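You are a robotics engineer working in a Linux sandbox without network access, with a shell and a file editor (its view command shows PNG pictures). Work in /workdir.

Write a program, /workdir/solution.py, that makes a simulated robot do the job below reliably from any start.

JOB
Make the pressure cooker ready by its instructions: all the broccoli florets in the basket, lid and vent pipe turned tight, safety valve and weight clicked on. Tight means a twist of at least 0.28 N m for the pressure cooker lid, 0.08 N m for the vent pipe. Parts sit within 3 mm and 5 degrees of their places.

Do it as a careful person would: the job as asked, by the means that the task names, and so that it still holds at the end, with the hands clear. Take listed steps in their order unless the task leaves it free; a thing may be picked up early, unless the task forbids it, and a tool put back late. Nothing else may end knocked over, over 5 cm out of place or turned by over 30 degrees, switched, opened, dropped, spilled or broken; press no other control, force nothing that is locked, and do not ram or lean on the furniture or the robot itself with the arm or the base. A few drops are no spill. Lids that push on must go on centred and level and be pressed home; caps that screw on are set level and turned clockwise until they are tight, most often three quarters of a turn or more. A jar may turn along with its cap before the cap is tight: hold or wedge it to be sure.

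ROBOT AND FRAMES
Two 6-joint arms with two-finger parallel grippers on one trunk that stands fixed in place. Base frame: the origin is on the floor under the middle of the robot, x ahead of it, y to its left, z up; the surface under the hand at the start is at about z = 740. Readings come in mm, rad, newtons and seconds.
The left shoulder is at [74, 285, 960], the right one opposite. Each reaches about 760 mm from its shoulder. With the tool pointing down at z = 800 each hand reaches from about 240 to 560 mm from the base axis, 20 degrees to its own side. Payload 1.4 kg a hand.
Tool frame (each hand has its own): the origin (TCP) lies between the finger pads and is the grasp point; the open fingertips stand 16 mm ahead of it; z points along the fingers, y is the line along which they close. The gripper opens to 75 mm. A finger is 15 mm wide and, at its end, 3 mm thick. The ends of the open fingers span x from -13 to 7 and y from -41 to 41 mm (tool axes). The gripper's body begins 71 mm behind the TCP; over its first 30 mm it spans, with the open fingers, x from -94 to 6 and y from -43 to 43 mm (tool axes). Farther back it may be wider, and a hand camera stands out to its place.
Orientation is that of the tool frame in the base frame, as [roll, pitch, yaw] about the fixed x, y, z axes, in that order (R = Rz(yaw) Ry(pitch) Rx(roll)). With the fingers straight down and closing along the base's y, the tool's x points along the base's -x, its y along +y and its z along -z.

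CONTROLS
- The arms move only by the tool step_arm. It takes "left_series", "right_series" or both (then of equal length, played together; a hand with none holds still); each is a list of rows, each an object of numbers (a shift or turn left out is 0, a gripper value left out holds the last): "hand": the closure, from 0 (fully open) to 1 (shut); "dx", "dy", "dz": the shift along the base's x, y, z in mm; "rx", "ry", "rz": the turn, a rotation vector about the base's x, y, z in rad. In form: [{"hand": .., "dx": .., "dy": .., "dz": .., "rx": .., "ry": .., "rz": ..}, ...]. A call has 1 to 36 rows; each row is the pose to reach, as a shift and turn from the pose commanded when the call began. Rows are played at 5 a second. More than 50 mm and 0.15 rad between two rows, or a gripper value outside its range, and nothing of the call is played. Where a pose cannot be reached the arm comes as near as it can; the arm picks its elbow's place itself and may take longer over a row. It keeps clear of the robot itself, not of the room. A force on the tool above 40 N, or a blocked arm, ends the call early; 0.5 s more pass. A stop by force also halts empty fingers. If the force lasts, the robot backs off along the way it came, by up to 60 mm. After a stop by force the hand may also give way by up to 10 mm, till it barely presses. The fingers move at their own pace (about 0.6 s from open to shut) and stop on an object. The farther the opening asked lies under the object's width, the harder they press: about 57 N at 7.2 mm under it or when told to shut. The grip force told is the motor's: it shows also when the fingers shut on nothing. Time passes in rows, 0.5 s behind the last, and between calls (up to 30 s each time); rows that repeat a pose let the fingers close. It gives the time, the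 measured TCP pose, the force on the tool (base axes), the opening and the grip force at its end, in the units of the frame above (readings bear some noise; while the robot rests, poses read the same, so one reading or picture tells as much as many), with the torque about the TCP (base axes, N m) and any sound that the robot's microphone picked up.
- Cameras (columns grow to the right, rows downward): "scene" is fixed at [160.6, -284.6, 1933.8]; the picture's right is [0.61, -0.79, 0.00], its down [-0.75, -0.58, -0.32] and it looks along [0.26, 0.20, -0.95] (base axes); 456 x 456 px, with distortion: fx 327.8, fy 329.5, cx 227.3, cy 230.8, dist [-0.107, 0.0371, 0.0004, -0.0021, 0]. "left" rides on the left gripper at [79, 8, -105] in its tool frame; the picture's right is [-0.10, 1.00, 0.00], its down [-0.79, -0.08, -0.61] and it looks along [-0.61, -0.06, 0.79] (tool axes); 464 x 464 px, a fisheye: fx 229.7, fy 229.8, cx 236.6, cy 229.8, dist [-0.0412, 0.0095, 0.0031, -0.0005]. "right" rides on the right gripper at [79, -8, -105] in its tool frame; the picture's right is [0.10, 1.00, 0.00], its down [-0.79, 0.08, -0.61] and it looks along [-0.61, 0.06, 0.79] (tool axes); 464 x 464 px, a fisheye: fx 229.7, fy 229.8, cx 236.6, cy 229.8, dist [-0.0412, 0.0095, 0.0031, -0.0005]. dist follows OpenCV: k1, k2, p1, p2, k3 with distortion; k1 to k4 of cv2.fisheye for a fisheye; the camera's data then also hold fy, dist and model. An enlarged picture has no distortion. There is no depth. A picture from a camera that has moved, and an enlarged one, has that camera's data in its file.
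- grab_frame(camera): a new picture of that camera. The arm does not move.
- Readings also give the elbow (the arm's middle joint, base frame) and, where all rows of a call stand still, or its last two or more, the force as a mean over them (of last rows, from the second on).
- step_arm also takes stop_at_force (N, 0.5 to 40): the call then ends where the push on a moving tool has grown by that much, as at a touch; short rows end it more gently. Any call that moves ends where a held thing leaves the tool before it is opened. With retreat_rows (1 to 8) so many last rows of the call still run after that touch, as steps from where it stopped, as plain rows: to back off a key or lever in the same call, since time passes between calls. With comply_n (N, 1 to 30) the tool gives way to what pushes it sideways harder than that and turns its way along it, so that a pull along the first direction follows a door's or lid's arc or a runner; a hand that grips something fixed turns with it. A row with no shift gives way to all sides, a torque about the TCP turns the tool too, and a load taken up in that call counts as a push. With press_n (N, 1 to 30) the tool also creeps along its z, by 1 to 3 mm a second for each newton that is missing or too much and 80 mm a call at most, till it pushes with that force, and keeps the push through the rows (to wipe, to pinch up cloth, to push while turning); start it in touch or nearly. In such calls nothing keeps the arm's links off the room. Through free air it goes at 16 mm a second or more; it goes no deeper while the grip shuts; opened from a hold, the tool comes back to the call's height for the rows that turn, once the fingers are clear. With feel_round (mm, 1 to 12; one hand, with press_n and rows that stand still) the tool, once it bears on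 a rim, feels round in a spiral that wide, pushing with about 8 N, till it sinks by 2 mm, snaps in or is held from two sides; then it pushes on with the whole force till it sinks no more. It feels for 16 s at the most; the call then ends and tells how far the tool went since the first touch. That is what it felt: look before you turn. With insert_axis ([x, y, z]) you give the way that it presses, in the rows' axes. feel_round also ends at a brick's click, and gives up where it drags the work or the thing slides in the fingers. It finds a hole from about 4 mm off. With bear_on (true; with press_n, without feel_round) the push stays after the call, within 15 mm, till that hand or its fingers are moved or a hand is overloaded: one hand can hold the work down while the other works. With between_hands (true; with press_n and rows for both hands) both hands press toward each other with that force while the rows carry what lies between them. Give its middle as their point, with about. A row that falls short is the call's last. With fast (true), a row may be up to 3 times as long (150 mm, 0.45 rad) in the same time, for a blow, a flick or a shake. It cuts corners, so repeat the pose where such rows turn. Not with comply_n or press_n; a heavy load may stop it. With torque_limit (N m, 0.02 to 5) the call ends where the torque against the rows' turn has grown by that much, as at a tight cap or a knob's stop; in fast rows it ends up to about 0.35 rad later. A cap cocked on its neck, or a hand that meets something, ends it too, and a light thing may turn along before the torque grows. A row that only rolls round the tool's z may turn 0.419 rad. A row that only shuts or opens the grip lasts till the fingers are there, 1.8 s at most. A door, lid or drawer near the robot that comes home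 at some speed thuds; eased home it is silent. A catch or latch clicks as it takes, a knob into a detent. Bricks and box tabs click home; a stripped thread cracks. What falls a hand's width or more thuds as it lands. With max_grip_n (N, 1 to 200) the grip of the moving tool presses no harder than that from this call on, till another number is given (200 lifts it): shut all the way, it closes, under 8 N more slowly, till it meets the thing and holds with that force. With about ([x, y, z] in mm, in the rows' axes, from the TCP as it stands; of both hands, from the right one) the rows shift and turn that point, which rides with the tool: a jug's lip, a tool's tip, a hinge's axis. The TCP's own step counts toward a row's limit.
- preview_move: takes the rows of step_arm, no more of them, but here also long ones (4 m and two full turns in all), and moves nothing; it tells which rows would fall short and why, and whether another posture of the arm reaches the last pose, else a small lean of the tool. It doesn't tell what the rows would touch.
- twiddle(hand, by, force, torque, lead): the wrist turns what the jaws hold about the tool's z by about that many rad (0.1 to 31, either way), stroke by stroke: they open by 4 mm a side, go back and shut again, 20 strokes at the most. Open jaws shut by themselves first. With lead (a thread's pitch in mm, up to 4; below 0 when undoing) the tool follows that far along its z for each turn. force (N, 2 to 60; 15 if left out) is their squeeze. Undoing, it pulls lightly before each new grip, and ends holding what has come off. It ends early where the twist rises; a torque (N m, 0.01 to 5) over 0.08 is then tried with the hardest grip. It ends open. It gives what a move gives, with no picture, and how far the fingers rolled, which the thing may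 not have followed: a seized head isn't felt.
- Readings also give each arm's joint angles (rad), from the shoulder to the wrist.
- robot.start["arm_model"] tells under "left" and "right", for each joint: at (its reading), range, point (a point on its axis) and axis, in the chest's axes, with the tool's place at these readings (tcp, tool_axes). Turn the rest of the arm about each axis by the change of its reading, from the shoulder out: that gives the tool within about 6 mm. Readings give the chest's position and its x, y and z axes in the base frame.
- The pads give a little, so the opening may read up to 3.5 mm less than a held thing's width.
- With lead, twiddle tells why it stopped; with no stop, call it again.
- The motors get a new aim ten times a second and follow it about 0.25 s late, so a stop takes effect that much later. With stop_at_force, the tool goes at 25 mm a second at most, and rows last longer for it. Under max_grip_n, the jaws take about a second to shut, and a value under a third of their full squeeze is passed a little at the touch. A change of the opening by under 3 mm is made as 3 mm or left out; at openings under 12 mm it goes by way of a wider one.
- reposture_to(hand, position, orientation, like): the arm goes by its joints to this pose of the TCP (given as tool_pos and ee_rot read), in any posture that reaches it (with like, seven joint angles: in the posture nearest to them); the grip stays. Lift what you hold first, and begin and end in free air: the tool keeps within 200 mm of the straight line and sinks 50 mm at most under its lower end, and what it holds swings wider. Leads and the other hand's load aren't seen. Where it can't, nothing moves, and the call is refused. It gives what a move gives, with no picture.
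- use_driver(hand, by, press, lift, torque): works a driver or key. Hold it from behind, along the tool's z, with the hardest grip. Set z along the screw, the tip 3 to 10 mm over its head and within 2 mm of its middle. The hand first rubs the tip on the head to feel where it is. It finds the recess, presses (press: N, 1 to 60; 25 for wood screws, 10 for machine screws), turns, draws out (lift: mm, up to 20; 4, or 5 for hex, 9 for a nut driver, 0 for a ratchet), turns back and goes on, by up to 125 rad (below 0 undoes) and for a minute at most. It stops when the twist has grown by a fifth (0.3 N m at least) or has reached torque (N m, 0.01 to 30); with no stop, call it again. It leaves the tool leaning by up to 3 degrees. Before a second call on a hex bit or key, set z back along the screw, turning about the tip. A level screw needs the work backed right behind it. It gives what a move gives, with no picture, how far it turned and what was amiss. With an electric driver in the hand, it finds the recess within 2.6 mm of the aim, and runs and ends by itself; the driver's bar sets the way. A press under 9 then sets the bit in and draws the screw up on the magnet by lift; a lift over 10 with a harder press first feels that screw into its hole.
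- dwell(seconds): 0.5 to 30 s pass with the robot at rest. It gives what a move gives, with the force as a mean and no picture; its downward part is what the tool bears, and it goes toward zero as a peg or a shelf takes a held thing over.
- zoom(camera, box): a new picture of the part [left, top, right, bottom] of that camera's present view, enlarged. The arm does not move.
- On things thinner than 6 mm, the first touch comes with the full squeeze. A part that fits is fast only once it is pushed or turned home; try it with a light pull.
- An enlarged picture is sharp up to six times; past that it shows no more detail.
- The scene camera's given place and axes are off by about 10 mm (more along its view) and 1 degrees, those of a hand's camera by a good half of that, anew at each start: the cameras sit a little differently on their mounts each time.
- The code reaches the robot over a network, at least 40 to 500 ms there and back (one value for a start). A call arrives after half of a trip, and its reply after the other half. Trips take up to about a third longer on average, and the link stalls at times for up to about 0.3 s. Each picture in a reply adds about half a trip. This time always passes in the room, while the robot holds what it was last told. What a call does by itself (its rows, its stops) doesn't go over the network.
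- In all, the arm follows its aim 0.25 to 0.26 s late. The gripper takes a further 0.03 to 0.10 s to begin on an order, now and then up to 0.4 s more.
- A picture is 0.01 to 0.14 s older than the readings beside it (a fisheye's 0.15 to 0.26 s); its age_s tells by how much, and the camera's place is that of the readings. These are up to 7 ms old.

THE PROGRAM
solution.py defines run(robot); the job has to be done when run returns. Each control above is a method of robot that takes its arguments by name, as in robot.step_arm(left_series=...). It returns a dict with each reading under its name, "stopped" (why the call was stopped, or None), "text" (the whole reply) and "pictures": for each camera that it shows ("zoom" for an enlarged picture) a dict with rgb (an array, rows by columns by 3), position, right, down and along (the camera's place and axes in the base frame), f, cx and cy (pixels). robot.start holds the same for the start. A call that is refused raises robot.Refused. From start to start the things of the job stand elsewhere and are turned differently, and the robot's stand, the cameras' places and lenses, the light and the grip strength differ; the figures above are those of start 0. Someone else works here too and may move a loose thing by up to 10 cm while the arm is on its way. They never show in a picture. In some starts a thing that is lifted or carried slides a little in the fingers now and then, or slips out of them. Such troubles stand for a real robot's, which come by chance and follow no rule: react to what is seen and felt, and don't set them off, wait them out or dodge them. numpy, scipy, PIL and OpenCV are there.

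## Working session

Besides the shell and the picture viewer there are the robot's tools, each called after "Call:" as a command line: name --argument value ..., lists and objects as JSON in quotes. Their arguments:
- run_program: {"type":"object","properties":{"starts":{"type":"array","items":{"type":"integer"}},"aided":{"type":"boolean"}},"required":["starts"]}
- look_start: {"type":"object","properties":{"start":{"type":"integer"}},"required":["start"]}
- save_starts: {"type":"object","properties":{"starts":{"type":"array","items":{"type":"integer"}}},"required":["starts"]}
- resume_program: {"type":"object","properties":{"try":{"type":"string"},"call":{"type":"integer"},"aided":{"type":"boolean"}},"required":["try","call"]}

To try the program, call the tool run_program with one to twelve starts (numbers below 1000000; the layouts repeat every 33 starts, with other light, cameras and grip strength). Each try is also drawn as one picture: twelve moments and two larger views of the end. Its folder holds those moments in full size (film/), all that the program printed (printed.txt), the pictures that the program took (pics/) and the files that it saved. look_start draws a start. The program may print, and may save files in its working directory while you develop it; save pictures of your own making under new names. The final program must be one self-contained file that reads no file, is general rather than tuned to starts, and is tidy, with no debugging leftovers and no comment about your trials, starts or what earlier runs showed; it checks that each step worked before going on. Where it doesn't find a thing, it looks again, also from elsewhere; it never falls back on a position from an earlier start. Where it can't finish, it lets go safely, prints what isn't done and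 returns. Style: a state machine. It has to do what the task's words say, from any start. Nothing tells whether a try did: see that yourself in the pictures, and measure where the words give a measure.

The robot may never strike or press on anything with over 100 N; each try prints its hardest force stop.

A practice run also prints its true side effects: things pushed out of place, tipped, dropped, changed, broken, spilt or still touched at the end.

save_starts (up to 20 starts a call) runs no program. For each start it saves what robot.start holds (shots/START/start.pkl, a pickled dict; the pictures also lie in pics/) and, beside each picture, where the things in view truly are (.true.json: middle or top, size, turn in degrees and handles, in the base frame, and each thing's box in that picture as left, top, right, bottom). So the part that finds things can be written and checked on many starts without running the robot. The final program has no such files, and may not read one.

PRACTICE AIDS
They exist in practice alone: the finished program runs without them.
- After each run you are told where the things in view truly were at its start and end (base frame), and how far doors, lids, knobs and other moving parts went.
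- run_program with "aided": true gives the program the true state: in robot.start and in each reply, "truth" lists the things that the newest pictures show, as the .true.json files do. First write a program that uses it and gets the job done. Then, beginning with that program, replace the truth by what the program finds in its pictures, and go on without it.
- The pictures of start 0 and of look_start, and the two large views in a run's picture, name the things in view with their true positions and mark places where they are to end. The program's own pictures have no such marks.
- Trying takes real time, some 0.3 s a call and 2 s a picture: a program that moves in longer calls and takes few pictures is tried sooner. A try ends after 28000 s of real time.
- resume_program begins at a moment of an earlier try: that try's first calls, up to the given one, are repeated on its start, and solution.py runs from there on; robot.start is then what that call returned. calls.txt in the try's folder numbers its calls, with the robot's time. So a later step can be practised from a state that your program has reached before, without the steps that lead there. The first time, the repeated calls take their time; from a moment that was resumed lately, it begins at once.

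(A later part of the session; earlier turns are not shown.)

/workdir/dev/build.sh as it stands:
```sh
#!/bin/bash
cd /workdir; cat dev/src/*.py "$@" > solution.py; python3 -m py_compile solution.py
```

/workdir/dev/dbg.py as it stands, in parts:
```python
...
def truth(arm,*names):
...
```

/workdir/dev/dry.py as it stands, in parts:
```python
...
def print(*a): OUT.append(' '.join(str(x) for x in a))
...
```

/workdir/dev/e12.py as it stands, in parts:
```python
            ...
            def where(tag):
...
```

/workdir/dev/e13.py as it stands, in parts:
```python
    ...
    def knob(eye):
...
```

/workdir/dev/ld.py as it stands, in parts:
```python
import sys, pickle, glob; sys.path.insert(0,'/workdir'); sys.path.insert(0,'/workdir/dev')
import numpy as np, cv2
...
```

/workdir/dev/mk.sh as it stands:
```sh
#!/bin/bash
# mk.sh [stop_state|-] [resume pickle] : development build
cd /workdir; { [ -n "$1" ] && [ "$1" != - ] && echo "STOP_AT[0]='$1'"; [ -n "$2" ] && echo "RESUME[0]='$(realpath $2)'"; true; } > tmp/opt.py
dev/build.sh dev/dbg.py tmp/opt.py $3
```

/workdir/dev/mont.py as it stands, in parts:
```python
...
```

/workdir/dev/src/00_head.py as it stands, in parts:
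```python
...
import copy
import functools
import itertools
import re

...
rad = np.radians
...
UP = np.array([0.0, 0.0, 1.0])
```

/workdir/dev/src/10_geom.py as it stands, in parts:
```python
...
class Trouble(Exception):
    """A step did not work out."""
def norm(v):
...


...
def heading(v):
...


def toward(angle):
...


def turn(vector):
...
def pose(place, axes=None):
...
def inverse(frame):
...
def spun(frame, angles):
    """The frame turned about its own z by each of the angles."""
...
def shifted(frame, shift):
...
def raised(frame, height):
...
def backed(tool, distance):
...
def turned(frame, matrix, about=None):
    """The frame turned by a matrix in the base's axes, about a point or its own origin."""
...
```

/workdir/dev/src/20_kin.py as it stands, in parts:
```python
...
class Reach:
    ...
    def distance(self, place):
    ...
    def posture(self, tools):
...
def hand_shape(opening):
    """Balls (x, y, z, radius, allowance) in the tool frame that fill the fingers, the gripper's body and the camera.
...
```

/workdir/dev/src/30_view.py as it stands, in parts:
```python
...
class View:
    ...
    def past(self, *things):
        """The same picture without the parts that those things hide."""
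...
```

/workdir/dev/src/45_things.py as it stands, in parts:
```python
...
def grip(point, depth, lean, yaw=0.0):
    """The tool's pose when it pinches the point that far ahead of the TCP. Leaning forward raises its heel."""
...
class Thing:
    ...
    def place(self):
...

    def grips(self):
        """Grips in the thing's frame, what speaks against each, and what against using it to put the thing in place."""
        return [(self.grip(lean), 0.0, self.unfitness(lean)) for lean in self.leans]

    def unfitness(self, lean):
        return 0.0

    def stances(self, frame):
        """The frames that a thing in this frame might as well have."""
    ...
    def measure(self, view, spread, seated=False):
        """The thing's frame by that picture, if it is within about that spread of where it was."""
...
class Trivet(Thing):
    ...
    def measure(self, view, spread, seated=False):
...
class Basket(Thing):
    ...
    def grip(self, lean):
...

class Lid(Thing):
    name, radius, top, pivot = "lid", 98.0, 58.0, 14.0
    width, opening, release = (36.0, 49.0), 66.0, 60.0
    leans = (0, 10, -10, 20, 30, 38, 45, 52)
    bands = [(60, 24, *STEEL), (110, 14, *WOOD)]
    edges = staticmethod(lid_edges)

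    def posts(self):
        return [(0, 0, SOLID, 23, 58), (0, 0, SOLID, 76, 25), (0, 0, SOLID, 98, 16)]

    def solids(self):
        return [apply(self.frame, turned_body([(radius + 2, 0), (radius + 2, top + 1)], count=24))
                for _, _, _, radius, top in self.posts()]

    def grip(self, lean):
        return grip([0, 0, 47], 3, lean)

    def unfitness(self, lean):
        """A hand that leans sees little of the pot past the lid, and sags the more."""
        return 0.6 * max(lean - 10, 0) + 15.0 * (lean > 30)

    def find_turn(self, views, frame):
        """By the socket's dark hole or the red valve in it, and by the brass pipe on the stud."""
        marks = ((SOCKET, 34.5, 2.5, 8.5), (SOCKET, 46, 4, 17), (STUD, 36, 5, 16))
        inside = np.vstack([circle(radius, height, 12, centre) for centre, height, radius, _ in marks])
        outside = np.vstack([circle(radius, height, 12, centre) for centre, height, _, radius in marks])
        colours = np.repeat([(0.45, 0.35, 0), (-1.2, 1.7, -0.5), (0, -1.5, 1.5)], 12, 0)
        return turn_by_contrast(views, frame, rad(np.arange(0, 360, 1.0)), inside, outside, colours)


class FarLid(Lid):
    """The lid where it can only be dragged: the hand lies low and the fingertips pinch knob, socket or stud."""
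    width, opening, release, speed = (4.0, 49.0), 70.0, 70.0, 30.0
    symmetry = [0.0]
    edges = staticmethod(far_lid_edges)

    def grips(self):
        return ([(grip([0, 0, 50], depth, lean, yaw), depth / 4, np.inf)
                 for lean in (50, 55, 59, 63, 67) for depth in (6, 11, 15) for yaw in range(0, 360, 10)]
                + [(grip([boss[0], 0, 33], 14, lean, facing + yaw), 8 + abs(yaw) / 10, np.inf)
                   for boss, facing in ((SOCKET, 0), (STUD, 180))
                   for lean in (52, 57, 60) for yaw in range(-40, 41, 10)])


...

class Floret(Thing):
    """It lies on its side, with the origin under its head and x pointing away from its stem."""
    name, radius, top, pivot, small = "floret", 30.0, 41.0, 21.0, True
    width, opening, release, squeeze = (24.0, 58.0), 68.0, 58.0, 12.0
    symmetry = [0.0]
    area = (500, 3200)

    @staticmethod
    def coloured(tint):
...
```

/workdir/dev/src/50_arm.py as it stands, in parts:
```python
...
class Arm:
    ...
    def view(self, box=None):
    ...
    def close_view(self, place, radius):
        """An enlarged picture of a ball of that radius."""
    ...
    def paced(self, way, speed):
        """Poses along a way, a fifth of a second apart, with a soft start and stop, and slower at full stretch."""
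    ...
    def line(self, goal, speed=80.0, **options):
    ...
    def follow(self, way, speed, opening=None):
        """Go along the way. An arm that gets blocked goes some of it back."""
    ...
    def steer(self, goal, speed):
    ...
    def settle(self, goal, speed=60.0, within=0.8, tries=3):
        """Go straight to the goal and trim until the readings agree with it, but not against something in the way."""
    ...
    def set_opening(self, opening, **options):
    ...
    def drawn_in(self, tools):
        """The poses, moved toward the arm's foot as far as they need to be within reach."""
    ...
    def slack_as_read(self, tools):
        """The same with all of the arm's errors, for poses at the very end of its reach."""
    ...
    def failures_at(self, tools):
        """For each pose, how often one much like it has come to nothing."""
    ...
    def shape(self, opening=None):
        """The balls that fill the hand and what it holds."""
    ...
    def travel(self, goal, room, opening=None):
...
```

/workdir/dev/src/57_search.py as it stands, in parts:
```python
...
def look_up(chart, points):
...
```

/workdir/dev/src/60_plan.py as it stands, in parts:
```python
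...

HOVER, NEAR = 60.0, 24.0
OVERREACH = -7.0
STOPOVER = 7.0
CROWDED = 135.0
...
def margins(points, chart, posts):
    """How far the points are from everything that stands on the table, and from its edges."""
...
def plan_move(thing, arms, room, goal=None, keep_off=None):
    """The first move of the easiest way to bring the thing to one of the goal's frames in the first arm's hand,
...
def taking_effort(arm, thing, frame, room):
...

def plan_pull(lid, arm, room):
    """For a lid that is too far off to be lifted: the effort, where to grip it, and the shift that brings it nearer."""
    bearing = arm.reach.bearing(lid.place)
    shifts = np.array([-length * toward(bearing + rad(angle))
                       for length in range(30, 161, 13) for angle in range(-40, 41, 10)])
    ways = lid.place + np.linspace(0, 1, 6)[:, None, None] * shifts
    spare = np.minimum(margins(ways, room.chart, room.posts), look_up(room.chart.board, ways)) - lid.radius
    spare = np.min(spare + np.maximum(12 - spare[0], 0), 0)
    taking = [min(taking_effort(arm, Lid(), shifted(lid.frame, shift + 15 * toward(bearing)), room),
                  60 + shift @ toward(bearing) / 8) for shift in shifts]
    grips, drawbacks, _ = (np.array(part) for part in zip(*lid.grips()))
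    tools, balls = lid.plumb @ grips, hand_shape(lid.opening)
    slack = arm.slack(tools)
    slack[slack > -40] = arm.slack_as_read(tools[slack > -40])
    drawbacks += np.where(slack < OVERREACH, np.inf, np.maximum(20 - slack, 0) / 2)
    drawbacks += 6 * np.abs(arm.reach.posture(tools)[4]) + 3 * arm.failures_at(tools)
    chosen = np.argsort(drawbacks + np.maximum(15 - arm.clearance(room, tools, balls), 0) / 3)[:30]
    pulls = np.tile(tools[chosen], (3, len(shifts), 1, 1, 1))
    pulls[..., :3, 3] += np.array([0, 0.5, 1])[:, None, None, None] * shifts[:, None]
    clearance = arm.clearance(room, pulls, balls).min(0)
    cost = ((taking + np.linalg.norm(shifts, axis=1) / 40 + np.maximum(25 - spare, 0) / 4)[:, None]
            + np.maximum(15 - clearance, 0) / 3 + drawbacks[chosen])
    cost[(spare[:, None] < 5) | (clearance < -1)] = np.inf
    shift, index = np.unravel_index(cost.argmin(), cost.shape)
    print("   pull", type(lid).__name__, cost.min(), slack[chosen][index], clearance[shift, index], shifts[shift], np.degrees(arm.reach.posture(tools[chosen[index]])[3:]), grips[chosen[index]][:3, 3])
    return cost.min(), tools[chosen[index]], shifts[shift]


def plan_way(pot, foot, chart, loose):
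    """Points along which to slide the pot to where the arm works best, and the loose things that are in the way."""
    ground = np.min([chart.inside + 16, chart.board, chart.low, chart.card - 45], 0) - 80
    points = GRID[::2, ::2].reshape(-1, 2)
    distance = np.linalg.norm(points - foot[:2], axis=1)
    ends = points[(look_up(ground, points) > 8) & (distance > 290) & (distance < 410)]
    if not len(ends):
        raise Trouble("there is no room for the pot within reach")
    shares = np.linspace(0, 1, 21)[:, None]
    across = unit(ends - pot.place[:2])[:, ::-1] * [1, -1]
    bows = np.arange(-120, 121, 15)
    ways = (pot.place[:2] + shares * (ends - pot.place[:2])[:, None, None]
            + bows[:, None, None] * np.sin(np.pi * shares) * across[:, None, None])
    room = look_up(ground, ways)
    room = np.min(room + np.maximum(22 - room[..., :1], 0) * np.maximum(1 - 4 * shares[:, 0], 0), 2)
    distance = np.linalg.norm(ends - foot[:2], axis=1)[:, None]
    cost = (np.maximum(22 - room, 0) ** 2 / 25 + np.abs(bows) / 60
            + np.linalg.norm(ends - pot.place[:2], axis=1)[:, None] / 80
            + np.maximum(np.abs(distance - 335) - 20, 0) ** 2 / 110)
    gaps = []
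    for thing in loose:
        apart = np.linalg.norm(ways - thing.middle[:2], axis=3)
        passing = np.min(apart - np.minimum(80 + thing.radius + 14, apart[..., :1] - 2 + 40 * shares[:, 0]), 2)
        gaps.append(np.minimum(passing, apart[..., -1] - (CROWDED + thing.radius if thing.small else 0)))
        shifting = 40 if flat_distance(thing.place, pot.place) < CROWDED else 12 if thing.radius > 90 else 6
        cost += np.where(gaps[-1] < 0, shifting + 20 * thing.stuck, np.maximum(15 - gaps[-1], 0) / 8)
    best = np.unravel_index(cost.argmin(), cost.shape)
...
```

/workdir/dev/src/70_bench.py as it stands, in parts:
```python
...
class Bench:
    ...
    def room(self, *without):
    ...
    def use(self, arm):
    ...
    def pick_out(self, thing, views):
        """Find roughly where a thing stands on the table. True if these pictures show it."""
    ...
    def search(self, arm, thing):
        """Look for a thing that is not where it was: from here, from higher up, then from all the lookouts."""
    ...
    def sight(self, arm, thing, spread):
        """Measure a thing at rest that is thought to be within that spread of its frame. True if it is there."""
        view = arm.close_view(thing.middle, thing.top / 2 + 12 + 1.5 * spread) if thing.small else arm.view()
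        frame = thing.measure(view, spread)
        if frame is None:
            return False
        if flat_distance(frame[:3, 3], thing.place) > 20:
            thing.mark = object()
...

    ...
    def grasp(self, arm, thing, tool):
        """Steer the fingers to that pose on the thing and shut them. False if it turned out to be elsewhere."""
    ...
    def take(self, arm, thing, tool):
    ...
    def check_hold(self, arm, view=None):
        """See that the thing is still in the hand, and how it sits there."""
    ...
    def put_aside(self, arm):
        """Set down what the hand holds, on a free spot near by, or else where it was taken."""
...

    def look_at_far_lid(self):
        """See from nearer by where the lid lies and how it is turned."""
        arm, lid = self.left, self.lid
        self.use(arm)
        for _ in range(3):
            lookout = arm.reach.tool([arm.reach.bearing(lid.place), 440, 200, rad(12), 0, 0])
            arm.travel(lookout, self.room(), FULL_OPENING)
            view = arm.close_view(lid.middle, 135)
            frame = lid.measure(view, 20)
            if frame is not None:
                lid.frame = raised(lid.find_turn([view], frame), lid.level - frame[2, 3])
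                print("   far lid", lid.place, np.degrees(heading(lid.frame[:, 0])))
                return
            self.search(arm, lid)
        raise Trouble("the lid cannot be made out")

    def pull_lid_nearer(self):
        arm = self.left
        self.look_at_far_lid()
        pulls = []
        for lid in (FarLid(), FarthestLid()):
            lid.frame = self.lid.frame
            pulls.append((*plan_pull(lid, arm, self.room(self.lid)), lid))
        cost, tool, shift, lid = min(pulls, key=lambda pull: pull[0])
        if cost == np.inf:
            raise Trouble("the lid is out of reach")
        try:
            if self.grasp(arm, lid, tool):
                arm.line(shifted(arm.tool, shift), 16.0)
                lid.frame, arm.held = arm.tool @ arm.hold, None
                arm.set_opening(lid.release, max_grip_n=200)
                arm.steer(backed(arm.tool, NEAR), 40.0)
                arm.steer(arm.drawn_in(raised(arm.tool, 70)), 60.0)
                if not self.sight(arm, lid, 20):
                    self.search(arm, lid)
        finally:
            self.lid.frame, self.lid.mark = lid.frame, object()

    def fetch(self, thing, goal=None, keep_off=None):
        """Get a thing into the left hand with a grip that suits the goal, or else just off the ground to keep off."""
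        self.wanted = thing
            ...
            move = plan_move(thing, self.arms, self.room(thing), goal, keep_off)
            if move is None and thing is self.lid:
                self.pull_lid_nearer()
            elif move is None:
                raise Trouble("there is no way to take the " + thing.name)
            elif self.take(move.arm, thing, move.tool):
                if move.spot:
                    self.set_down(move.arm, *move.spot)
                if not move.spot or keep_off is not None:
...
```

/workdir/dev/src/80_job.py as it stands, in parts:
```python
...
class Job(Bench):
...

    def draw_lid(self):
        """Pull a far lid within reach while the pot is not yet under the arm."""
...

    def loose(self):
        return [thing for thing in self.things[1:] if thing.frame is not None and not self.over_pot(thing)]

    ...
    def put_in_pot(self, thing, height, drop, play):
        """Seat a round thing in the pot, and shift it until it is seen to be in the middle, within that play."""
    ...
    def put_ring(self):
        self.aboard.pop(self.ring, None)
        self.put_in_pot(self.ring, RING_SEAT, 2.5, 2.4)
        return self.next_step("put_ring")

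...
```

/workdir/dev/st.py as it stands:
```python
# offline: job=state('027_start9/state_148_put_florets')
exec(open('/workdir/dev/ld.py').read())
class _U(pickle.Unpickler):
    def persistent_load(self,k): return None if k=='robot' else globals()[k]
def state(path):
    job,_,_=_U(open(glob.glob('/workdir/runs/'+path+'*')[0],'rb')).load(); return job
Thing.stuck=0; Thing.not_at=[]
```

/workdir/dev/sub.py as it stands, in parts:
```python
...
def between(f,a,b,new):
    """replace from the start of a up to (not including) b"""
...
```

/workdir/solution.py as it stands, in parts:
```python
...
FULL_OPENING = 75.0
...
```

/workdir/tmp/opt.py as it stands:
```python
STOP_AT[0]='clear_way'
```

```bash
cd /workdir; cat > tmp/ed.py <<'E'
import sys; sys.path.insert(0,'/workdir/dev'); from sub import *
sub('00_head',"import itertools\n","")
between('45_things','''    def grips(self):
        return [(grip([0, 83.5, 4.5], 13.5 + lean / 15''','''

class Lid(Thing):''','''    def grips(self):
        """By its wall. Held askew, it points away from a leaning hand and reaches far."""
        wall = np.array([0, 83.5, 4.5])
        square = [(grip(wall, 13.5 + lean / 15, lean, yaw), lean / 8, np.inf if lean > 30 else 0.0)
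                  for lean in (0, 15, 30, 38, 46) for yaw in (0, 180)]
        return square + [(turned(grip(wall, 14, 0, yaw), turn([rad(-skew), 0, 0]), wall), 12 + skew / 3, 0.0)
                         for skew in (18, 26) for yaw in (0, 180)]
''')
between('45_things','class FarLid(Lid):','class Floret(Thing):','''class FarLid(Lid):
    """The lid where it can only be dragged: the hand lies low and the fingertips pinch the knob."""
    opening, release, speed, least_score = 70.0, 70.0, 30.0, 0.35
    symmetry = [0.0]
    edges = staticmethod(far_lid_edges)

    def grips(self):
        return [(grip([0, 0, 50], depth, lean, yaw), depth / 4, np.inf)
                for lean in (50, 55, 59, 63, 67) for depth in (6, 11, 15) for yaw in range(0, 360, 10)]


''')
between('60_plan','def plan_pull(lid, arm, room):','def plan_way(','''def lid_shifts(lid, arm, room):
    """Shifts that bring a far lid nearer, and what speaks against each."""
    bearing = arm.reach.bearing(lid.place)
    shifts = np.array([-length * toward(bearing + rad(angle))
                       for length in range(30, 226, 13) for angle in range(-40, 41, 10)])
    ways = lid.place + np.linspace(0, 1, 6)[:, None, None] * shifts
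    spare = np.minimum(margins(ways, room.chart, room.posts), look_up(room.chart.board, ways)) - lid.radius
    spare = np.min(spare + np.maximum(12 - spare[0], 0), 0)
    taking = [min(taking_effort(arm, Lid(), shifted(lid.frame, shift + 15 * toward(bearing)), room),
                  60 + shift @ toward(bearing) / 8) for shift in shifts]
    cost = taking + np.linalg.norm(shifts, axis=1) / 40 + np.maximum(25 - spare, 0) / 4
    return shifts, np.where(spare < 5, np.inf, cost)


def plan_pull(lid, arm, room):
    """Where to grip a lid that is too far off to be lifted, and the shift that brings it nearer; or None."""
    shifts, against = lid_shifts(lid, arm, room)
    grips, drawbacks, _ = (np.array(part) for part in zip(*lid.grips()))
    tools, balls = lid.plumb @ grips, hand_shape(lid.opening)
    slack = arm.slack(tools)
    drawbacks += np.where(slack < 4, np.inf, np.maximum(20 - slack, 0) / 2)
    drawbacks += 6 * np.abs(arm.reach.posture(tools)[4]) + 3 * arm.failures_at(tools)
    chosen = np.argsort(drawbacks + np.maximum(15 - arm.clearance(room, tools, balls), 0) / 3)[:30]
    pulls = np.tile(tools[chosen], (3, len(shifts), 1, 1, 1))
    pulls[..., :3, 3] += np.array([0, 0.5, 1])[:, None, None, None] * shifts[:, None]
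    clearance = arm.clearance(room, pulls, balls).min(0)
    cost = against[:, None] + drawbacks[chosen] + np.where(clearance < 0, np.inf, np.maximum(15 - clearance, 0) / 3)
    shift, index = np.unravel_index(cost.argmin(), cost.shape)
    print("   pull", cost.min(), slack[chosen][index], clearance[shift, index], shifts[shift], np.degrees(arm.reach.posture(tools[chosen[index]])[3:]), grips[chosen[index]][:3, 3])
    return (tools[chosen[index]], shifts[shift]) if cost.min() < np.inf else None


def noose(lid_place, away, play, tilt):
    """The ring's frame when it is round the lid's knob, with that play on the far side, and tilted up toward there."""
    axes = turn(away * UP) @ turn([0, -tilt, 0]) @ turn(np.pi / 2 * UP)
    return pose(lid_place + (22 + play) * toward(away) + 37 * UP + axes @ [0, 80, 0], axes)


def plan_noose(lid, arm, room):
    """The tool's poses that lower the held ring over the lid's knob, draw the lid nearer and lift the ring off."""
    hold = spun(arm.hold, [heading(inverse(arm.hold)[:3, 3]) - np.pi / 2])[0]
    shifts, against = lid_shifts(lid, arm, room)
    choices, balls = [], arm.shape()
    for shift, cost in zip(shifts[against < np.inf], against[against < np.inf]):
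        away = heading(-shift)
        for play, first, last in itertools.product((26, 18, 10), rad([0, 5, 10]), rad([-4, -20])):
            down, off = noose(lid.place, away, play, first), noose(lid.place + shift, away, 30, last)
            pull = [noose(lid.place + share * shift, away, -5, first + share * (last - first)) for share in (0.5, 1)]
            tools = np.array([raised(down, NOOSE_RISE), down, *pull, off, raised(off, NOOSE_RISE)]) @ inverse(hold)
            choices.append((cost + (26 - play) / 2 + 10 * abs(last), tools))
    if choices:
        costs, tools = (np.array(part) for part in zip(*choices))
        slack, clearance = arm.slack(tools).min(1), arm.clearance(room, tools, balls).min(1)
        costs += np.where((slack < 0) | (clearance < 1), np.inf,
                          np.maximum(25 - slack, 0) / 3 + np.maximum(12 - clearance, 0) / 2)
        best = costs.argmin()
        print("   noose", costs[best], slack[best], clearance[best], tools[best][:, :3, 3].round().tolist(), np.degrees(arm.reach.posture(tools[best])[3:]).round().tolist())
        if costs.min() < np.inf:
            return tools[costs.argmin()]
    raise Trouble("the lid is out of reach, even with the ring")


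''')
sub('00_head',"import functools\n","import functools\nimport itertools\n")
sub('60_plan',"HOVER, NEAR = 60.0, 24.0\nOVERREACH = -7.0\n","HOVER, NEAR, NOOSE_RISE = 60.0, 24.0, 36.0\n")
between('70_bench','    def look_at_far_lid(self):','    def fetch(self, thing','''    def look_at_far_lid(self):
        """See from nearer by where the lid lies. Gives a stand-in for it that is seen and held from the side."""
        arm, lid, far = self.left, self.lid, FarLid()
        self.use(arm)
        for _ in range(3):
            lookout = arm.reach.tool([arm.reach.bearing(lid.place), 440, 200, rad(12), 0, 0])
            arm.travel(lookout, self.room(), FULL_OPENING)
            frame = lid.measure(arm.close_view(lid.middle, 135), 20)
            if frame is not None:
                far.frame = lid.frame = raised(frame, lid.level - frame[2, 3])
                return far
            self.search(arm, lid)
        raise Trouble("the lid cannot be made out")

    def pull_lid_nearer(self):
        """Drag the lid by its knob. False if the fingers do not get there."""
        arm, lid = self.left, self.look_at_far_lid()
        pull = plan_pull(lid, arm, self.room(self.lid))
        if pull is None:
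            return False
        tool, shift = pull
        try:
            if self.grasp(arm, lid, tool):
                arm.line(shifted(arm.tool, shift), 16.0)
                lid.frame, arm.held = arm.tool @ arm.hold, None
                arm.set_opening(lid.release, max_grip_n=200)
                arm.steer(backed(arm.tool, NEAR), 40.0)
                arm.steer(arm.drawn_in(raised(arm.tool, 70)), 60.0)
                if not self.sight(arm, lid, 20):
                    self.search(arm, lid)
        finally:
            self.lid.frame, self.lid.mark = lid.frame, object()
        return True

    def rope_lid_nearer(self):
        """Loop the sealing ring over the lid's knob, draw the lid nearer with it and put the ring down again."""
        arm, lid = self.left, self.look_at_far_lid()

        def follow_lid():
            if not self.sight(arm, lid, 20) and not self.pick_out(lid, [arm.view()]):
                raise Trouble("the lid is not where it was")
            lid.frame = raised(lid.frame, lid.level - lid.place[2])
            self.lid.frame, self.lid.mark = lid.frame, object()

        ways = arm.reach.bearing(lid.place) + rad([0, 10, -10])
        self.fetch(self.ring, np.array([noose(lid.place, away, 14, rad(8)) for away in ways]))
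        arm.travel(backed(plan_noose(lid, arm, self.room(self.lid))[0], -0.0), self.room())
        self.check_hold(arm)
        follow_lid()
        over, down, halfway, end, off, clear = plan_noose(lid, arm, self.room(self.lid))
        arm.settle(over, 30.0, 2.0)
        arm.steer(down, 20.0)
        truth(arm, "lid", "ring")
        arm.play(arm.paced([down, halfway, end], 20.0))
        truth(arm, "lid", "ring")
        arm.follow([arm.tool, arm.drawn_in(shifted(arm.tool, (off - end)[:3, 3]))], 30.0)
        arm.steer(arm.drawn_in(raised(arm.tool, NOOSE_RISE + 10)), 30.0)
        lid.frame = self.lid.frame = shifted(lid.frame, (end @ arm.hold - down @ arm.hold)[:3, 3] * [1, 1, 0])
        self.check_hold(arm)
        follow_lid()
        self.put_aside(arm)

''')
sub('70_bench','''            if move is None and thing is self.lid:
                self.pull_lid_nearer()
            elif move is None:
                raise Trouble("there is no way to take the " + thing.name)
            elif self.take(move.arm, thing, move.tool):
''','''            if move is None:
                if thing is not self.lid or not self.pull_lid_nearer():
                    raise Trouble("there is no way to take the " + thing.name)
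            elif self.take(move.arm, thing, move.tool):
''')
between('80_job','    def draw_lid(self):','    def loose(self):','''    def lid_in_reach(self):
        arm, lid = self.left, self.lid
        farther = shifted(lid.frame, 15 * toward(arm.reach.bearing(lid.place)))
        return arm.reach.distance(lid.place) < 640 or taking_effort(arm, lid, farther, self.room(lid)) < np.inf

    def draw_lid(self):
        """Pull a far lid within reach while the pot is not yet under the arm. If it is too far, it has to wait."""
        for _ in range(5):
            if self.lid_in_reach() or not self.pull_lid_nearer():
                break
        return "clear_way"

''')
sub('80_job','''        self.aboard.pop(self.ring, None)
        self.put_in_pot(self.ring''','''        """Seat the ring, but first use it to get a lid that is still too far off."""
        self.aboard.pop(self.ring, None)
        for _ in range(4):
            if not self.lid_in_reach() and not self.pull_lid_nearer():
                self.rope_lid_nearer()
        self.put_in_pot(self.ring''')
E
python3 tmp/ed.py; sed -n 1,60p dev/ld.py | head -30; ls runs/048_start110/*.pkl runs/050_start110/*.pkl runs/037_start44/*.pkl
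```

```text
import sys, pickle, glob; sys.path.insert(0,'/workdir'); sys.path.insert(0,'/workdir/dev')
import numpy as np, cv2
np.set_printoptions(precision=2, suppress=True, linewidth=200)
for f in sorted(glob.glob('/workdir/dev/src/*.py')): exec(compile(open(f).read(),f,'exec'))
from mont import mont
class FakeArm(Arm):
    reading=None; opening=None
    def __init__(self,side,mount,errors=None):
        self.side=side; self.reach=Reach([60,300 if side=='left' else -300,960]); self.mount=mount; self.errors=np.zeros(14) if errors is None else errors
def load(run,shared=False):
    L=pickle.load(open('/workdir/runs/%s/log.pkl'%run,'rb')); arms={}
    for e in L:
        if 'pic' not in e: continue
        e['pic']['rgb']=cv2.imdecode(e['pic']['rgb'],1); e['run']=run
        a=arms.setdefault(e['side'],FakeArm(e['side'],e['mount'])) if shared else FakeArm(e['side'],e['mount'],e.get('errors'))
        a.reading=e['tool']; a.opening=e['opening']; e['arm']=a
        e['v']=View(e['pic'],a)
    return L
def truths(L):
    T={}
    for e in L:
        for t in e['truth'] or []: T[(t['name'].split()[-1] if 'board' not in t['name'] else t['name'].split()[1],tuple(t['centre']))]=t
    return T
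def dots(im,v,X,col=(0,255,0),S=1):
    for u in v.project(X):
        if np.all(np.abs(u)<5000):
            u=np.round((u+.5)*S-.5).astype(int)
            if 0<=u[0]<im.shape[1] and 0<=u[1]<im.shape[0]: im[u[1],u[0]]=col
def bright(rgb,S=1):
    im=cv2.resize(rgb,None,fx=S,fy=S,interpolation=cv2.INTER_CUBIC) if S!=1 else rgb
runs/037_start44/log.pkl
runs/037_start44/state_000_look_around.pkl
runs/037_start44/state_032_draw_lid.pkl
runs/037_start44/state_051_clear_way.pkl
runs/037_start44/state_066_slide_pot.pkl
runs/037_start44/state_085_put_trivet.pkl
runs/037_start44/state_119_put_basket.pkl
runs/037_start44/state_156_put_florets.pkl
runs/037_start44/state_179_put_florets.pkl
runs/037_start44/state_190_recover.pkl
runs/037_start44/state_194_put_florets.pkl
runs/037_start44/state_222_put_florets.pkl
runs/037_start44/state_247_put_florets.pkl
runs/037_start44/state_249_put_ring.pkl
runs/037_start44/state_287_put_lid.pkl
runs/037_start44/state_318_recover.pkl
runs/037_start44/state_333_put_lid.pkl
runs/037_start44/state_375_recover.pkl
runs/037_start44/state_380_clear_way.pkl
runs/037_start44/state_380_slide_pot.pkl
runs/037_start44/state_393_put_ring.pkl
runs/037_start44/state_395_put_lid.pkl
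runs/037_start44/state_417_tighten_lid.pkl
runs/037_start44/state_431_put_pipe.pkl
runs/037_start44/state_550_put_valve.pkl
runs/037_start44/state_591_put_weight.pkl
runs/037_start44/state_646_finish.pkl
runs/050_start110/log.pkl
runs/050_start110/state_000_look_around.pkl
runs/050_start110/state_032_draw_lid.pkl
runs/050_start110/state_051_clear_way.pklls: cannot access 'runs/048_start110/*.pkl': No such file or directory
```

```bash
cd /workdir; cat > tmp/ed.py <<'E'
import sys; sys.path.insert(0,'/workdir/dev'); from sub import *
sub('60_plan','''    """The tool's poses that lower the held ring over the lid's knob, draw the lid nearer and lift the ring off."""''','''    """The tool's poses that loop the held ring over the lid's knob, pull and lift it off, and the lid's shift."""''')
sub('60_plan',"10 * abs(last), tools))","10 * abs(last), tools, shift))")
sub('60_plan',"costs, tools = (np.array(part) for part in zip(*choices))","costs, tools, shifts = (np.array(part) for part in zip(*choices))")
sub('60_plan',"return tools[costs.argmin()]\n    raise","return tools[costs.argmin()], shifts[costs.argmin()]\n    raise")
sub('70_bench',"arm.travel(backed(plan_noose(lid, arm, self.room(self.lid))[0], -0.0), self.room())","tools, _ = plan_noose(lid, arm, self.room(self.lid))\n        arm.travel(tools[0], self.room())")
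sub('70_bench',"over, down, halfway, end, off, clear = plan_noose","(over, down, halfway, end, off, clear), shift = plan_noose")
sub('70_bench',"""        arm.play(arm.paced([down, halfway, end], 20.0))
        truth(arm, "lid", "ring")
        arm.follow([arm.tool, arm.drawn_in(shifted(arm.tool, (off - end)[:3, 3]))], 30.0)
        arm.steer(arm.drawn_in(raised(arm.tool, NOOSE_RISE + 10)), 30.0)
        lid.frame = self.lid.frame = shifted(lid.frame, (end @ arm.hold - down @ arm.hold)[:3, 3] * [1, 1, 0])
""","""        arm.follow([down, halfway, end], 20.0)
        truth(arm, "lid", "ring")
        arm.follow([end, off, clear], 30.0)
        lid.frame = shifted(lid.frame, shift)
""")
sub('70_bench',"        frame = thing.measure(view, spread)\n        if frame is None:\n            return False\n        if flat","        frame = thing.measure(view.past(arm.held) if arm.held else view, spread)\n        if frame is None:\n            return False\n        if flat")
E
python3 tmp/ed.py; cat > tmp/l2.py <<'E'
exec(open('/workdir/dev/st.py').read())
import time
for place in ((808,476),(822,564),(850,440)):
    job=state('037_start44/state_249'); arm=job.left
    job.lid.frame=pose([*place,740]); lid=FarLid(); lid.frame=job.lid.frame
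    print('D',arm.reach.distance(lid.place),job.pot.place,job.ring.place,job.lid_in_reach(),arm.reach.foot)
    t=time.time(); print(plan_pull(lid,arm,job.room(job.lid)),time.time()-t)
    goal=np.array([noose(lid.place,a,14,rad(8)) for a in arm.reach.bearing(lid.place)+rad([0,10,-10])])
    for k in range(3):
        m=plan_move(job.ring,job.arms,job.room(job.ring),goal)
        if m is None: print(None); break
        print(m.arm.side,m.cost,np.degrees(m.arm.reach.posture(m.tool)[3:]),m.spot and m.spot[0][:3,3])
        if not m.spot: break
        job.ring.frame,job.ring.level=m.spot
    if m is None: continue
    arm.held,arm.hold=job.ring,inverse(m.tool)@job.ring.frame
    t=time.time()
    try: plan_noose(lid,arm,job.room(job.lid))
    except Trouble as e: print(e)
    print(time.time()-t)
E
python3 tmp/l2.py
```

```text
D 768.6445537437965 [428.97 305.65 739.85] [ 645.91 -336.75  755.  ] False [ 59.8 299.9 959.9]
   pull inf -84.18726727263515 40.008177387287674 [-26.79  13.51  -0.  ] [ 48.98 -11.64  -9.95] [-4.6  -0.   53.86]
None 1.283313274383545
right 44.26941875410336 [ 0.    0.   89.05] [445.  15. 748.]
left 27.774745716749113 [ 1.64 25.95 -3.75] None
   noose 16.86011996110131 7.247976849472764 11.029346485126325 [[686.0, 469.0, 815.0], [686.0, 469.0, 779.0], [586.0, 463.0, 816.0], [525.0, 460.0, 851.0], [560.0, 462.0, 851.0], [560.0, 462.0, 887.0]] [[31.0, 31.0, 18.0, 6.0, 6.0, 6.0], [-5.0, -5.0, -3.0, -1.0, -1.0, -1.0], [-98.0, -98.0, -100.0, -101.0, -100.0, -100.0]]
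2.4021096229553223
D 806.6583229596037 [428.97 305.65 739.85] [ 645.91 -336.75  755.  ] False [ 59.8 299.9 959.9]
   pull inf -126.47405092725273 40.008177387287674 [-28.03  10.7   -0.  ] [ 47.89 -16.56 -14.44] [-4.6  -0.   53.86]
None 1.065424919128418
None
D 802.5235510562915 [428.97 305.65 739.85] [ 645.91 -336.75  755.  ] False [ 59.8 299.9 959.9]
   pull inf -116.30738074638089 40.008177387287674 [-25.99  14.98  -0.  ] [49.42 -8.8  -7.47] [-4.6  -0.   53.86]
None 1.1243877410888672
None
```

```bash
cd /workdir; cat dev/src/55_calib.py | sed -n 3,60p; cat > tmp/l3.py <<'E'
exec(open('/workdir/dev/st.py').read())
for run in ('037_start44','050_start110','050_start242','047_start28','047_start63','044_start54'):
    job=state(run+'/state_*_clear_way'); arm=job.left
    g=job.ring.grips()[-1][0]
    T=np.array([noose(np.array([808,476,740.]),.23,14,rad(8))@g])
    print(run,arm.slack(T),arm.slack_as_read(T),np.degrees(arm.errors[:8]).round(1),arm.errors[8:11])
E
python3 tmp/l3.py
```

```text
# ---------------------------------------------------------------- calibrating the arms on what they see

ERROR_SPREAD = np.r_[rad([0.4, 0.5, 0.7, 0.7, 1.3, 2.0, 2.0, 4.0]), 4.0, 4.0, 4.0, rad([0.4, 0.4, 0.4])]


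class Calibration:
    """Finds both arms' errors from sightings of things that stand upright on the table and have not moved."""

    def __init__(self, arms):
        self.arms, self.sightings, self.marks = list(arms), [], {}

    def add(self, view, frame, thing, level):
        """The thing was seen at this frame; its foot is known to be at that level."""
        local = inverse(view.camera) @ frame
        point = apply(frame, thing.pivot * UP)
        self.marks.setdefault(thing.mark, point[:2].copy())
        self.sightings.append((view.arm, view.reading, apply(local, thing.pivot * UP), local[:3, 2], thing.mark,
                               level + thing.pivot, not thing.small))

    def solve(self, rounds=2):
        marks = list(self.marks)
        size = 28 + 2 * len(marks)
        for _ in range(rounds):
            prior = np.r_[np.tile(ERROR_SPREAD, 2), np.full(2 * len(marks), 1000.0)] ** -2
            normal = np.diag(prior)
            pull = -prior * np.r_[self.arms[0].errors, self.arms[1].errors, np.zeros(2 * len(marks))]
            for arm, reading, local_point, local_axis, mark, height, wide in self.sightings:
                tool = arm.actual(reading)
                camera = arm.camera(tool)
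                point, axis = apply(camera, local_point), camera[:3, :3] @ local_axis
                hinges = arm.hinges(reading) + [(tool[:3, 3], one) for one in tool[:3, :3].T]
                origins, axes = (np.array(part) for part in zip(*hinges))
                turns = np.vstack([np.cross(axes, point - origins).T, np.cross(axes, UP).T[:2]])
                slope = np.zeros((5, size))
                first = 14 * self.arms.index(arm)
                slope[:, first:first + 14] = np.hstack([turns[:, :8], np.eye(5)[:, :3], turns[:, 8:]])
                first = 28 + 2 * marks.index(mark)
                slope[:2, first:first + 2] = -np.eye(2)
                sight, distance = unit(point - camera[:3, 3]), norm(point - camera[:3, 3])
                along = np.outer(sight, sight)
                weight = np.eye(5) / (0.01 + distance / 30000 if wide else 0.05)
                weight[:3, :3] = ((np.eye(3) - along) / (0.5 + (distance / 280) ** 2)
                                  + along / (1 + (distance / 150) ** 2))
                miss = weight @ np.r_[self.marks[mark] - point[:2], height - point[2], -axis[:2]]
                slope = weight @ slope
                trust = 1 / (1 + miss @ miss / 30)
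                normal += trust * slope.T @ slope
                pull += trust * slope.T @ miss
            change = np.linalg.solve(normal, pull)
            for index, arm in enumerate(self.arms):
                arm.errors = arm.errors + change[14 * index:14 * index + 14]
            for index, mark in enumerate(marks):
                self.marks[mark] = self.marks[mark] + change[28 + 2 * index:30 + 2 * index]
037_start44 [27.31] [21.82] [-0.3 -0.3 -1.7  0.6  0.1 -3.7  2.5  3.3] [-5.42 -0.56  6.64]
050_start110 [27.42] [24.76] [-0.2 -0.1 -1.   0.1 -0.6 -2.7  1.8  4.2] [-3.29 -2.17  0.5 ]Traceback (most recent call last):
  File "/workdir/tmp/l3.py", line 3, in <module>
    job=state(run+'/state_*_clear_way'); arm=job.left
  File "<string>", line 6, in state
IndexError: list index out of range
```

```bash
cd /workdir; cat > tmp/ed.py <<'E'
import sys; sys.path.insert(0,'/workdir/dev'); from sub import *
sub('60_plan',"np.where((slack < 0) | (clearance < 1), np.inf,","np.where((slack < 2) | (clearance < 1), np.inf,")
sub('45_things',"for skew in (18, 26) for","for skew in (18, 26, 34) for")
E
python3 tmp/ed.py; python3 tmp/l2.py | cut -c1-220; dev/mk.sh put_lid; cat dev/clean.sh
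```

```text
D 768.6445537437965 [428.97 305.65 739.85] [ 645.91 -336.75  755.  ] False [ 59.8 299.9 959.9]
   pull inf -84.18726727263515 40.008177387287674 [-26.79  13.51  -0.  ] [ 48.98 -11.64  -9.95] [-4.6  -0.   53.86]
None 1.287083387374878
right 44.26941875410336 [ 0.    0.   89.05] [445.  15. 748.]
left 27.774745716749113 [ 1.64 25.95 -3.75] None
   noose 16.86011996110131 7.247976849472764 11.029346485126325 [[686.0, 469.0, 815.0], [686.0, 469.0, 779.0], [586.0, 463.0, 816.0], [525.0, 460.0, 851.0], [560.0, 462.0, 851.0], [560.0, 462.0, 887.0]] [[31.0, 31.0, 18.
2.3880393505096436
D 806.6583229596037 [428.97 305.65 739.85] [ 645.91 -336.75  755.  ] False [ 59.8 299.9 959.9]
   pull inf -126.47405092725273 40.008177387287674 [-28.03  10.7   -0.  ] [ 47.89 -16.56 -14.44] [-4.6  -0.   53.86]
None 1.0389704704284668
right 49.304811144727466 [ 0.    0.   89.05] [445.  15. 748.]
left 32.81013810737322 [ 0.54 34.   -0.97] None
   noose 20.77448665845116 7.949411277227 6.49802893223648 [[692.0, 543.0, 814.0], [692.0, 543.0, 778.0], [590.0, 527.0, 792.0], [513.0, 514.0, 805.0], [548.0, 520.0, 805.0], [548.0, 520.0, 841.0]] [[39.0, 39.0, 34.0, 29
2.128589391708374
D 802.5235510562915 [428.97 305.65 739.85] [ 645.91 -336.75  755.  ] False [ 59.8 299.9 959.9]
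   pull inf -116.30738074638089 40.008177387287674 [-25.99  14.98  -0.  ] [49.42 -8.8  -7.47] [-4.6  -0.   53.86]
None 1.043182611465454
right 49.05306524540887 [ 0.    0.   89.05] [445.  15. 748.]
left 32.55839220805461 [ 0.54 34.   -0.97] None
   noose 20.895051508572706 4.221105133923459 6.49802893223648 [[726.0, 440.0, 814.0], [726.0, 440.0, 778.0], [619.0, 440.0, 815.0], [552.0, 440.0, 851.0], [587.0, 440.0, 851.0], [587.0, 440.0, 887.0]] [[39.0, 39.0, 26.0
2.1003429889678955
#!/bin/bash
# the final program: the sources without their debug lines
cd /workdir; cat dev/src/*.py | grep -v 'print("   \|^ *say(arm' > solution.py; python3 -m py_compile solution.py
```

Call:
run_program --starts '[110,176,209]' --aided true

```text
start 110: the program ran to its end; ended at 672 s after 385 calls; force stops 0; side effects: none; picture: runs/051_start110/film.png
truly, at the start (base frame, mm): pressure cooker pot middle [620.0, 60.0, 797.0], turned -90.0 degrees; steamer trivet middle [554.0, 275.0, 752.0], turned -93.0 degrees; steamer basket middle [474.0, -146.0, 777.0], turned -90.0 degrees; broccoli floret middle [430.0, 135.0, 768.0], turned -90.0 degrees; broccoli floret middle [430.0, 60.0, 769.0], turned -90.0 degrees; broccoli floret middle [430.0, -15.0, 768.0], turned -90.0 degrees; sealing ring middle [653.0, -333.0, 759.0], turned -84.0 degrees; pressure cooker lid middle [790.0, 476.0, 769.0], turned 52.0 degrees; safety valve middle [513.0, 461.0, 750.0], turned 28.0 degrees; vent pipe middle [445.0, -260.0, 748.0], turned 116.0 degrees; pressure weight middle [456.0, -341.0, 756.0], turned -167.0 degrees; valve holder middle [460.0, 410.0, 744.0], turned -90.0 degrees
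truly, at the end (base frame, mm): pressure cooker pot middle [422.0, 293.0, 797.0], turned -169.0 degrees; steamer basket middle [423.0, 295.0, 808.0], turned -43.0 degrees; broccoli floret middle [441.0, 259.0, 794.0], turned 31.0 degrees; broccoli floret middle [432.0, 335.0, 795.0], turned 179.0 degrees; broccoli floret middle [385.0, 289.0, 794.0], turned -77.0 degrees; sealing ring middle [421.0, 294.0, 854.0], turned 85.0 degrees; pressure cooker lid middle [684.0, 426.0, 769.0], turned 54.0 degrees; safety valve middle [513.0, 461.0, 750.0], turned 28.0 degrees; vent pipe middle [445.0, -260.0, 748.0], turned 116.0 degrees; pressure weight middle [456.0, -341.0, 756.0], turned -167.0 degrees; cream prep board middle [435.0, 60.0, 744.0], turned -90.0 degrees; valve holder middle [460.0, 410.0, 744.0], turned -90.0 degrees

start 176: the program ran to its end; ended at 574 s after 328 calls; force stops 0; side effects: none; picture: runs/051_start176/film.png
truly, at the start (base frame, mm): pressure cooker pot middle [620.0, 60.0, 797.0], turned -90.0 degrees; steamer trivet middle [554.0, 275.0, 752.0], turned -93.0 degrees; steamer basket middle [474.0, -146.0, 777.0], turned -90.0 degrees; broccoli floret middle [430.0, 135.0, 768.0], turned -90.0 degrees; broccoli floret middle [430.0, 60.0, 769.0], turned -90.0 degrees; broccoli floret middle [430.0, -15.0, 768.0], turned -90.0 degrees; sealing ring middle [653.0, -333.0, 759.0], turned -84.0 degrees; pressure cooker lid middle [790.0, 476.0, 769.0], turned 52.0 degrees; safety valve middle [513.0, 461.0, 750.0], turned 28.0 degrees; vent pipe middle [445.0, -260.0, 748.0], turned 116.0 degrees; pressure weight middle [456.0, -341.0, 756.0], turned -167.0 degrees; valve holder middle [460.0, 410.0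, 744.0], turned -90.0 degrees
truly, at the end (base frame, mm): pressure cooker pot middle [424.0, 317.0, 797.0], turned 0.0 degrees; steamer basket middle [424.0, 317.0, 808.0], turned -40.0 degrees; broccoli floret middle [433.0, 275.0, 794.0], turned 7.0 degrees; broccoli floret middle [429.0, 355.0, 795.0], turned -175.0 degrees; broccoli floret middle [384.0, 311.0, 794.0], turned -73.0 degrees; sealing ring middle [423.0, 316.0, 854.0], turned -55.0 degrees; pressure cooker lid middle [680.0, 444.0, 769.0], turned 52.0 degrees; safety valve middle [513.0, 461.0, 750.0], turned 28.0 degrees; vent pipe middle [445.0, -260.0, 748.0], turned 116.0 degrees; pressure weight middle [456.0, -341.0, 756.0], turned -167.0 degrees; valve holder middle [454.0, 421.0, 744.0], turned -113.0 degrees; cream prep board middle [435.0, 60.0, 744.0], turned -90.0 degrees

start 209: the program ran to its end; ended at 552 s after 328 calls; force stops 0; side effects: none; picture: runs/051_start209/film.png
truly, at the start (base frame, mm): pressure cooker pot middle [620.0, 60.0, 797.0], turned -90.0 degrees; steamer trivet middle [554.0, 275.0, 752.0], turned -93.0 degrees; steamer basket middle [474.0, -146.0, 777.0], turned -90.0 degrees; broccoli floret middle [430.0, 135.0, 768.0], turned -90.0 degrees; broccoli floret middle [430.0, 60.0, 769.0], turned -90.0 degrees; broccoli floret middle [430.0, -15.0, 768.0], turned -90.0 degrees; sealing ring middle [653.0, -333.0, 759.0], turned -84.0 degrees; pressure cooker lid middle [790.0, 476.0, 769.0], turned 52.0 degrees; safety valve middle [513.0, 461.0, 750.0], turned 28.0 degrees; vent pipe middle [445.0, -260.0, 748.0], turned 116.0 degrees; pressure weight middle [456.0, -341.0, 756.0], turned -167.0 degrees; valve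 holder middle [460.0, 410.0, 744.0], turned -90.0 degrees
truly, at the end (base frame, mm): pressure cooker pot middle [425.0, 316.0, 797.0], turned 0.0 degrees; steamer basket middle [424.0, 316.0, 808.0], turned -40.0 degrees; broccoli floret middle [434.0, 275.0, 794.0], turned 10.0 degrees; broccoli floret middle [430.0, 355.0, 795.0], turned -175.0 degrees; broccoli floret middle [387.0, 311.0, 794.0], turned -74.0 degrees; sealing ring middle [424.0, 317.0, 854.0], turned -54.0 degrees; pressure cooker lid middle [696.0, 469.0, 769.0], turned 51.0 degrees; vent pipe middle [445.0, -260.0, 748.0], turned 116.0 degrees; pressure weight middle [456.0, -341.0, 756.0], turned -167.0 degrees; cream prep board middle [435.0, 60.0, 744.0], turned -90.0 degrees
Trouble: the left arm was stopped: stopped in row 5 (left hand): the held thing left the tool; the commanded pose is now the measured one.
```

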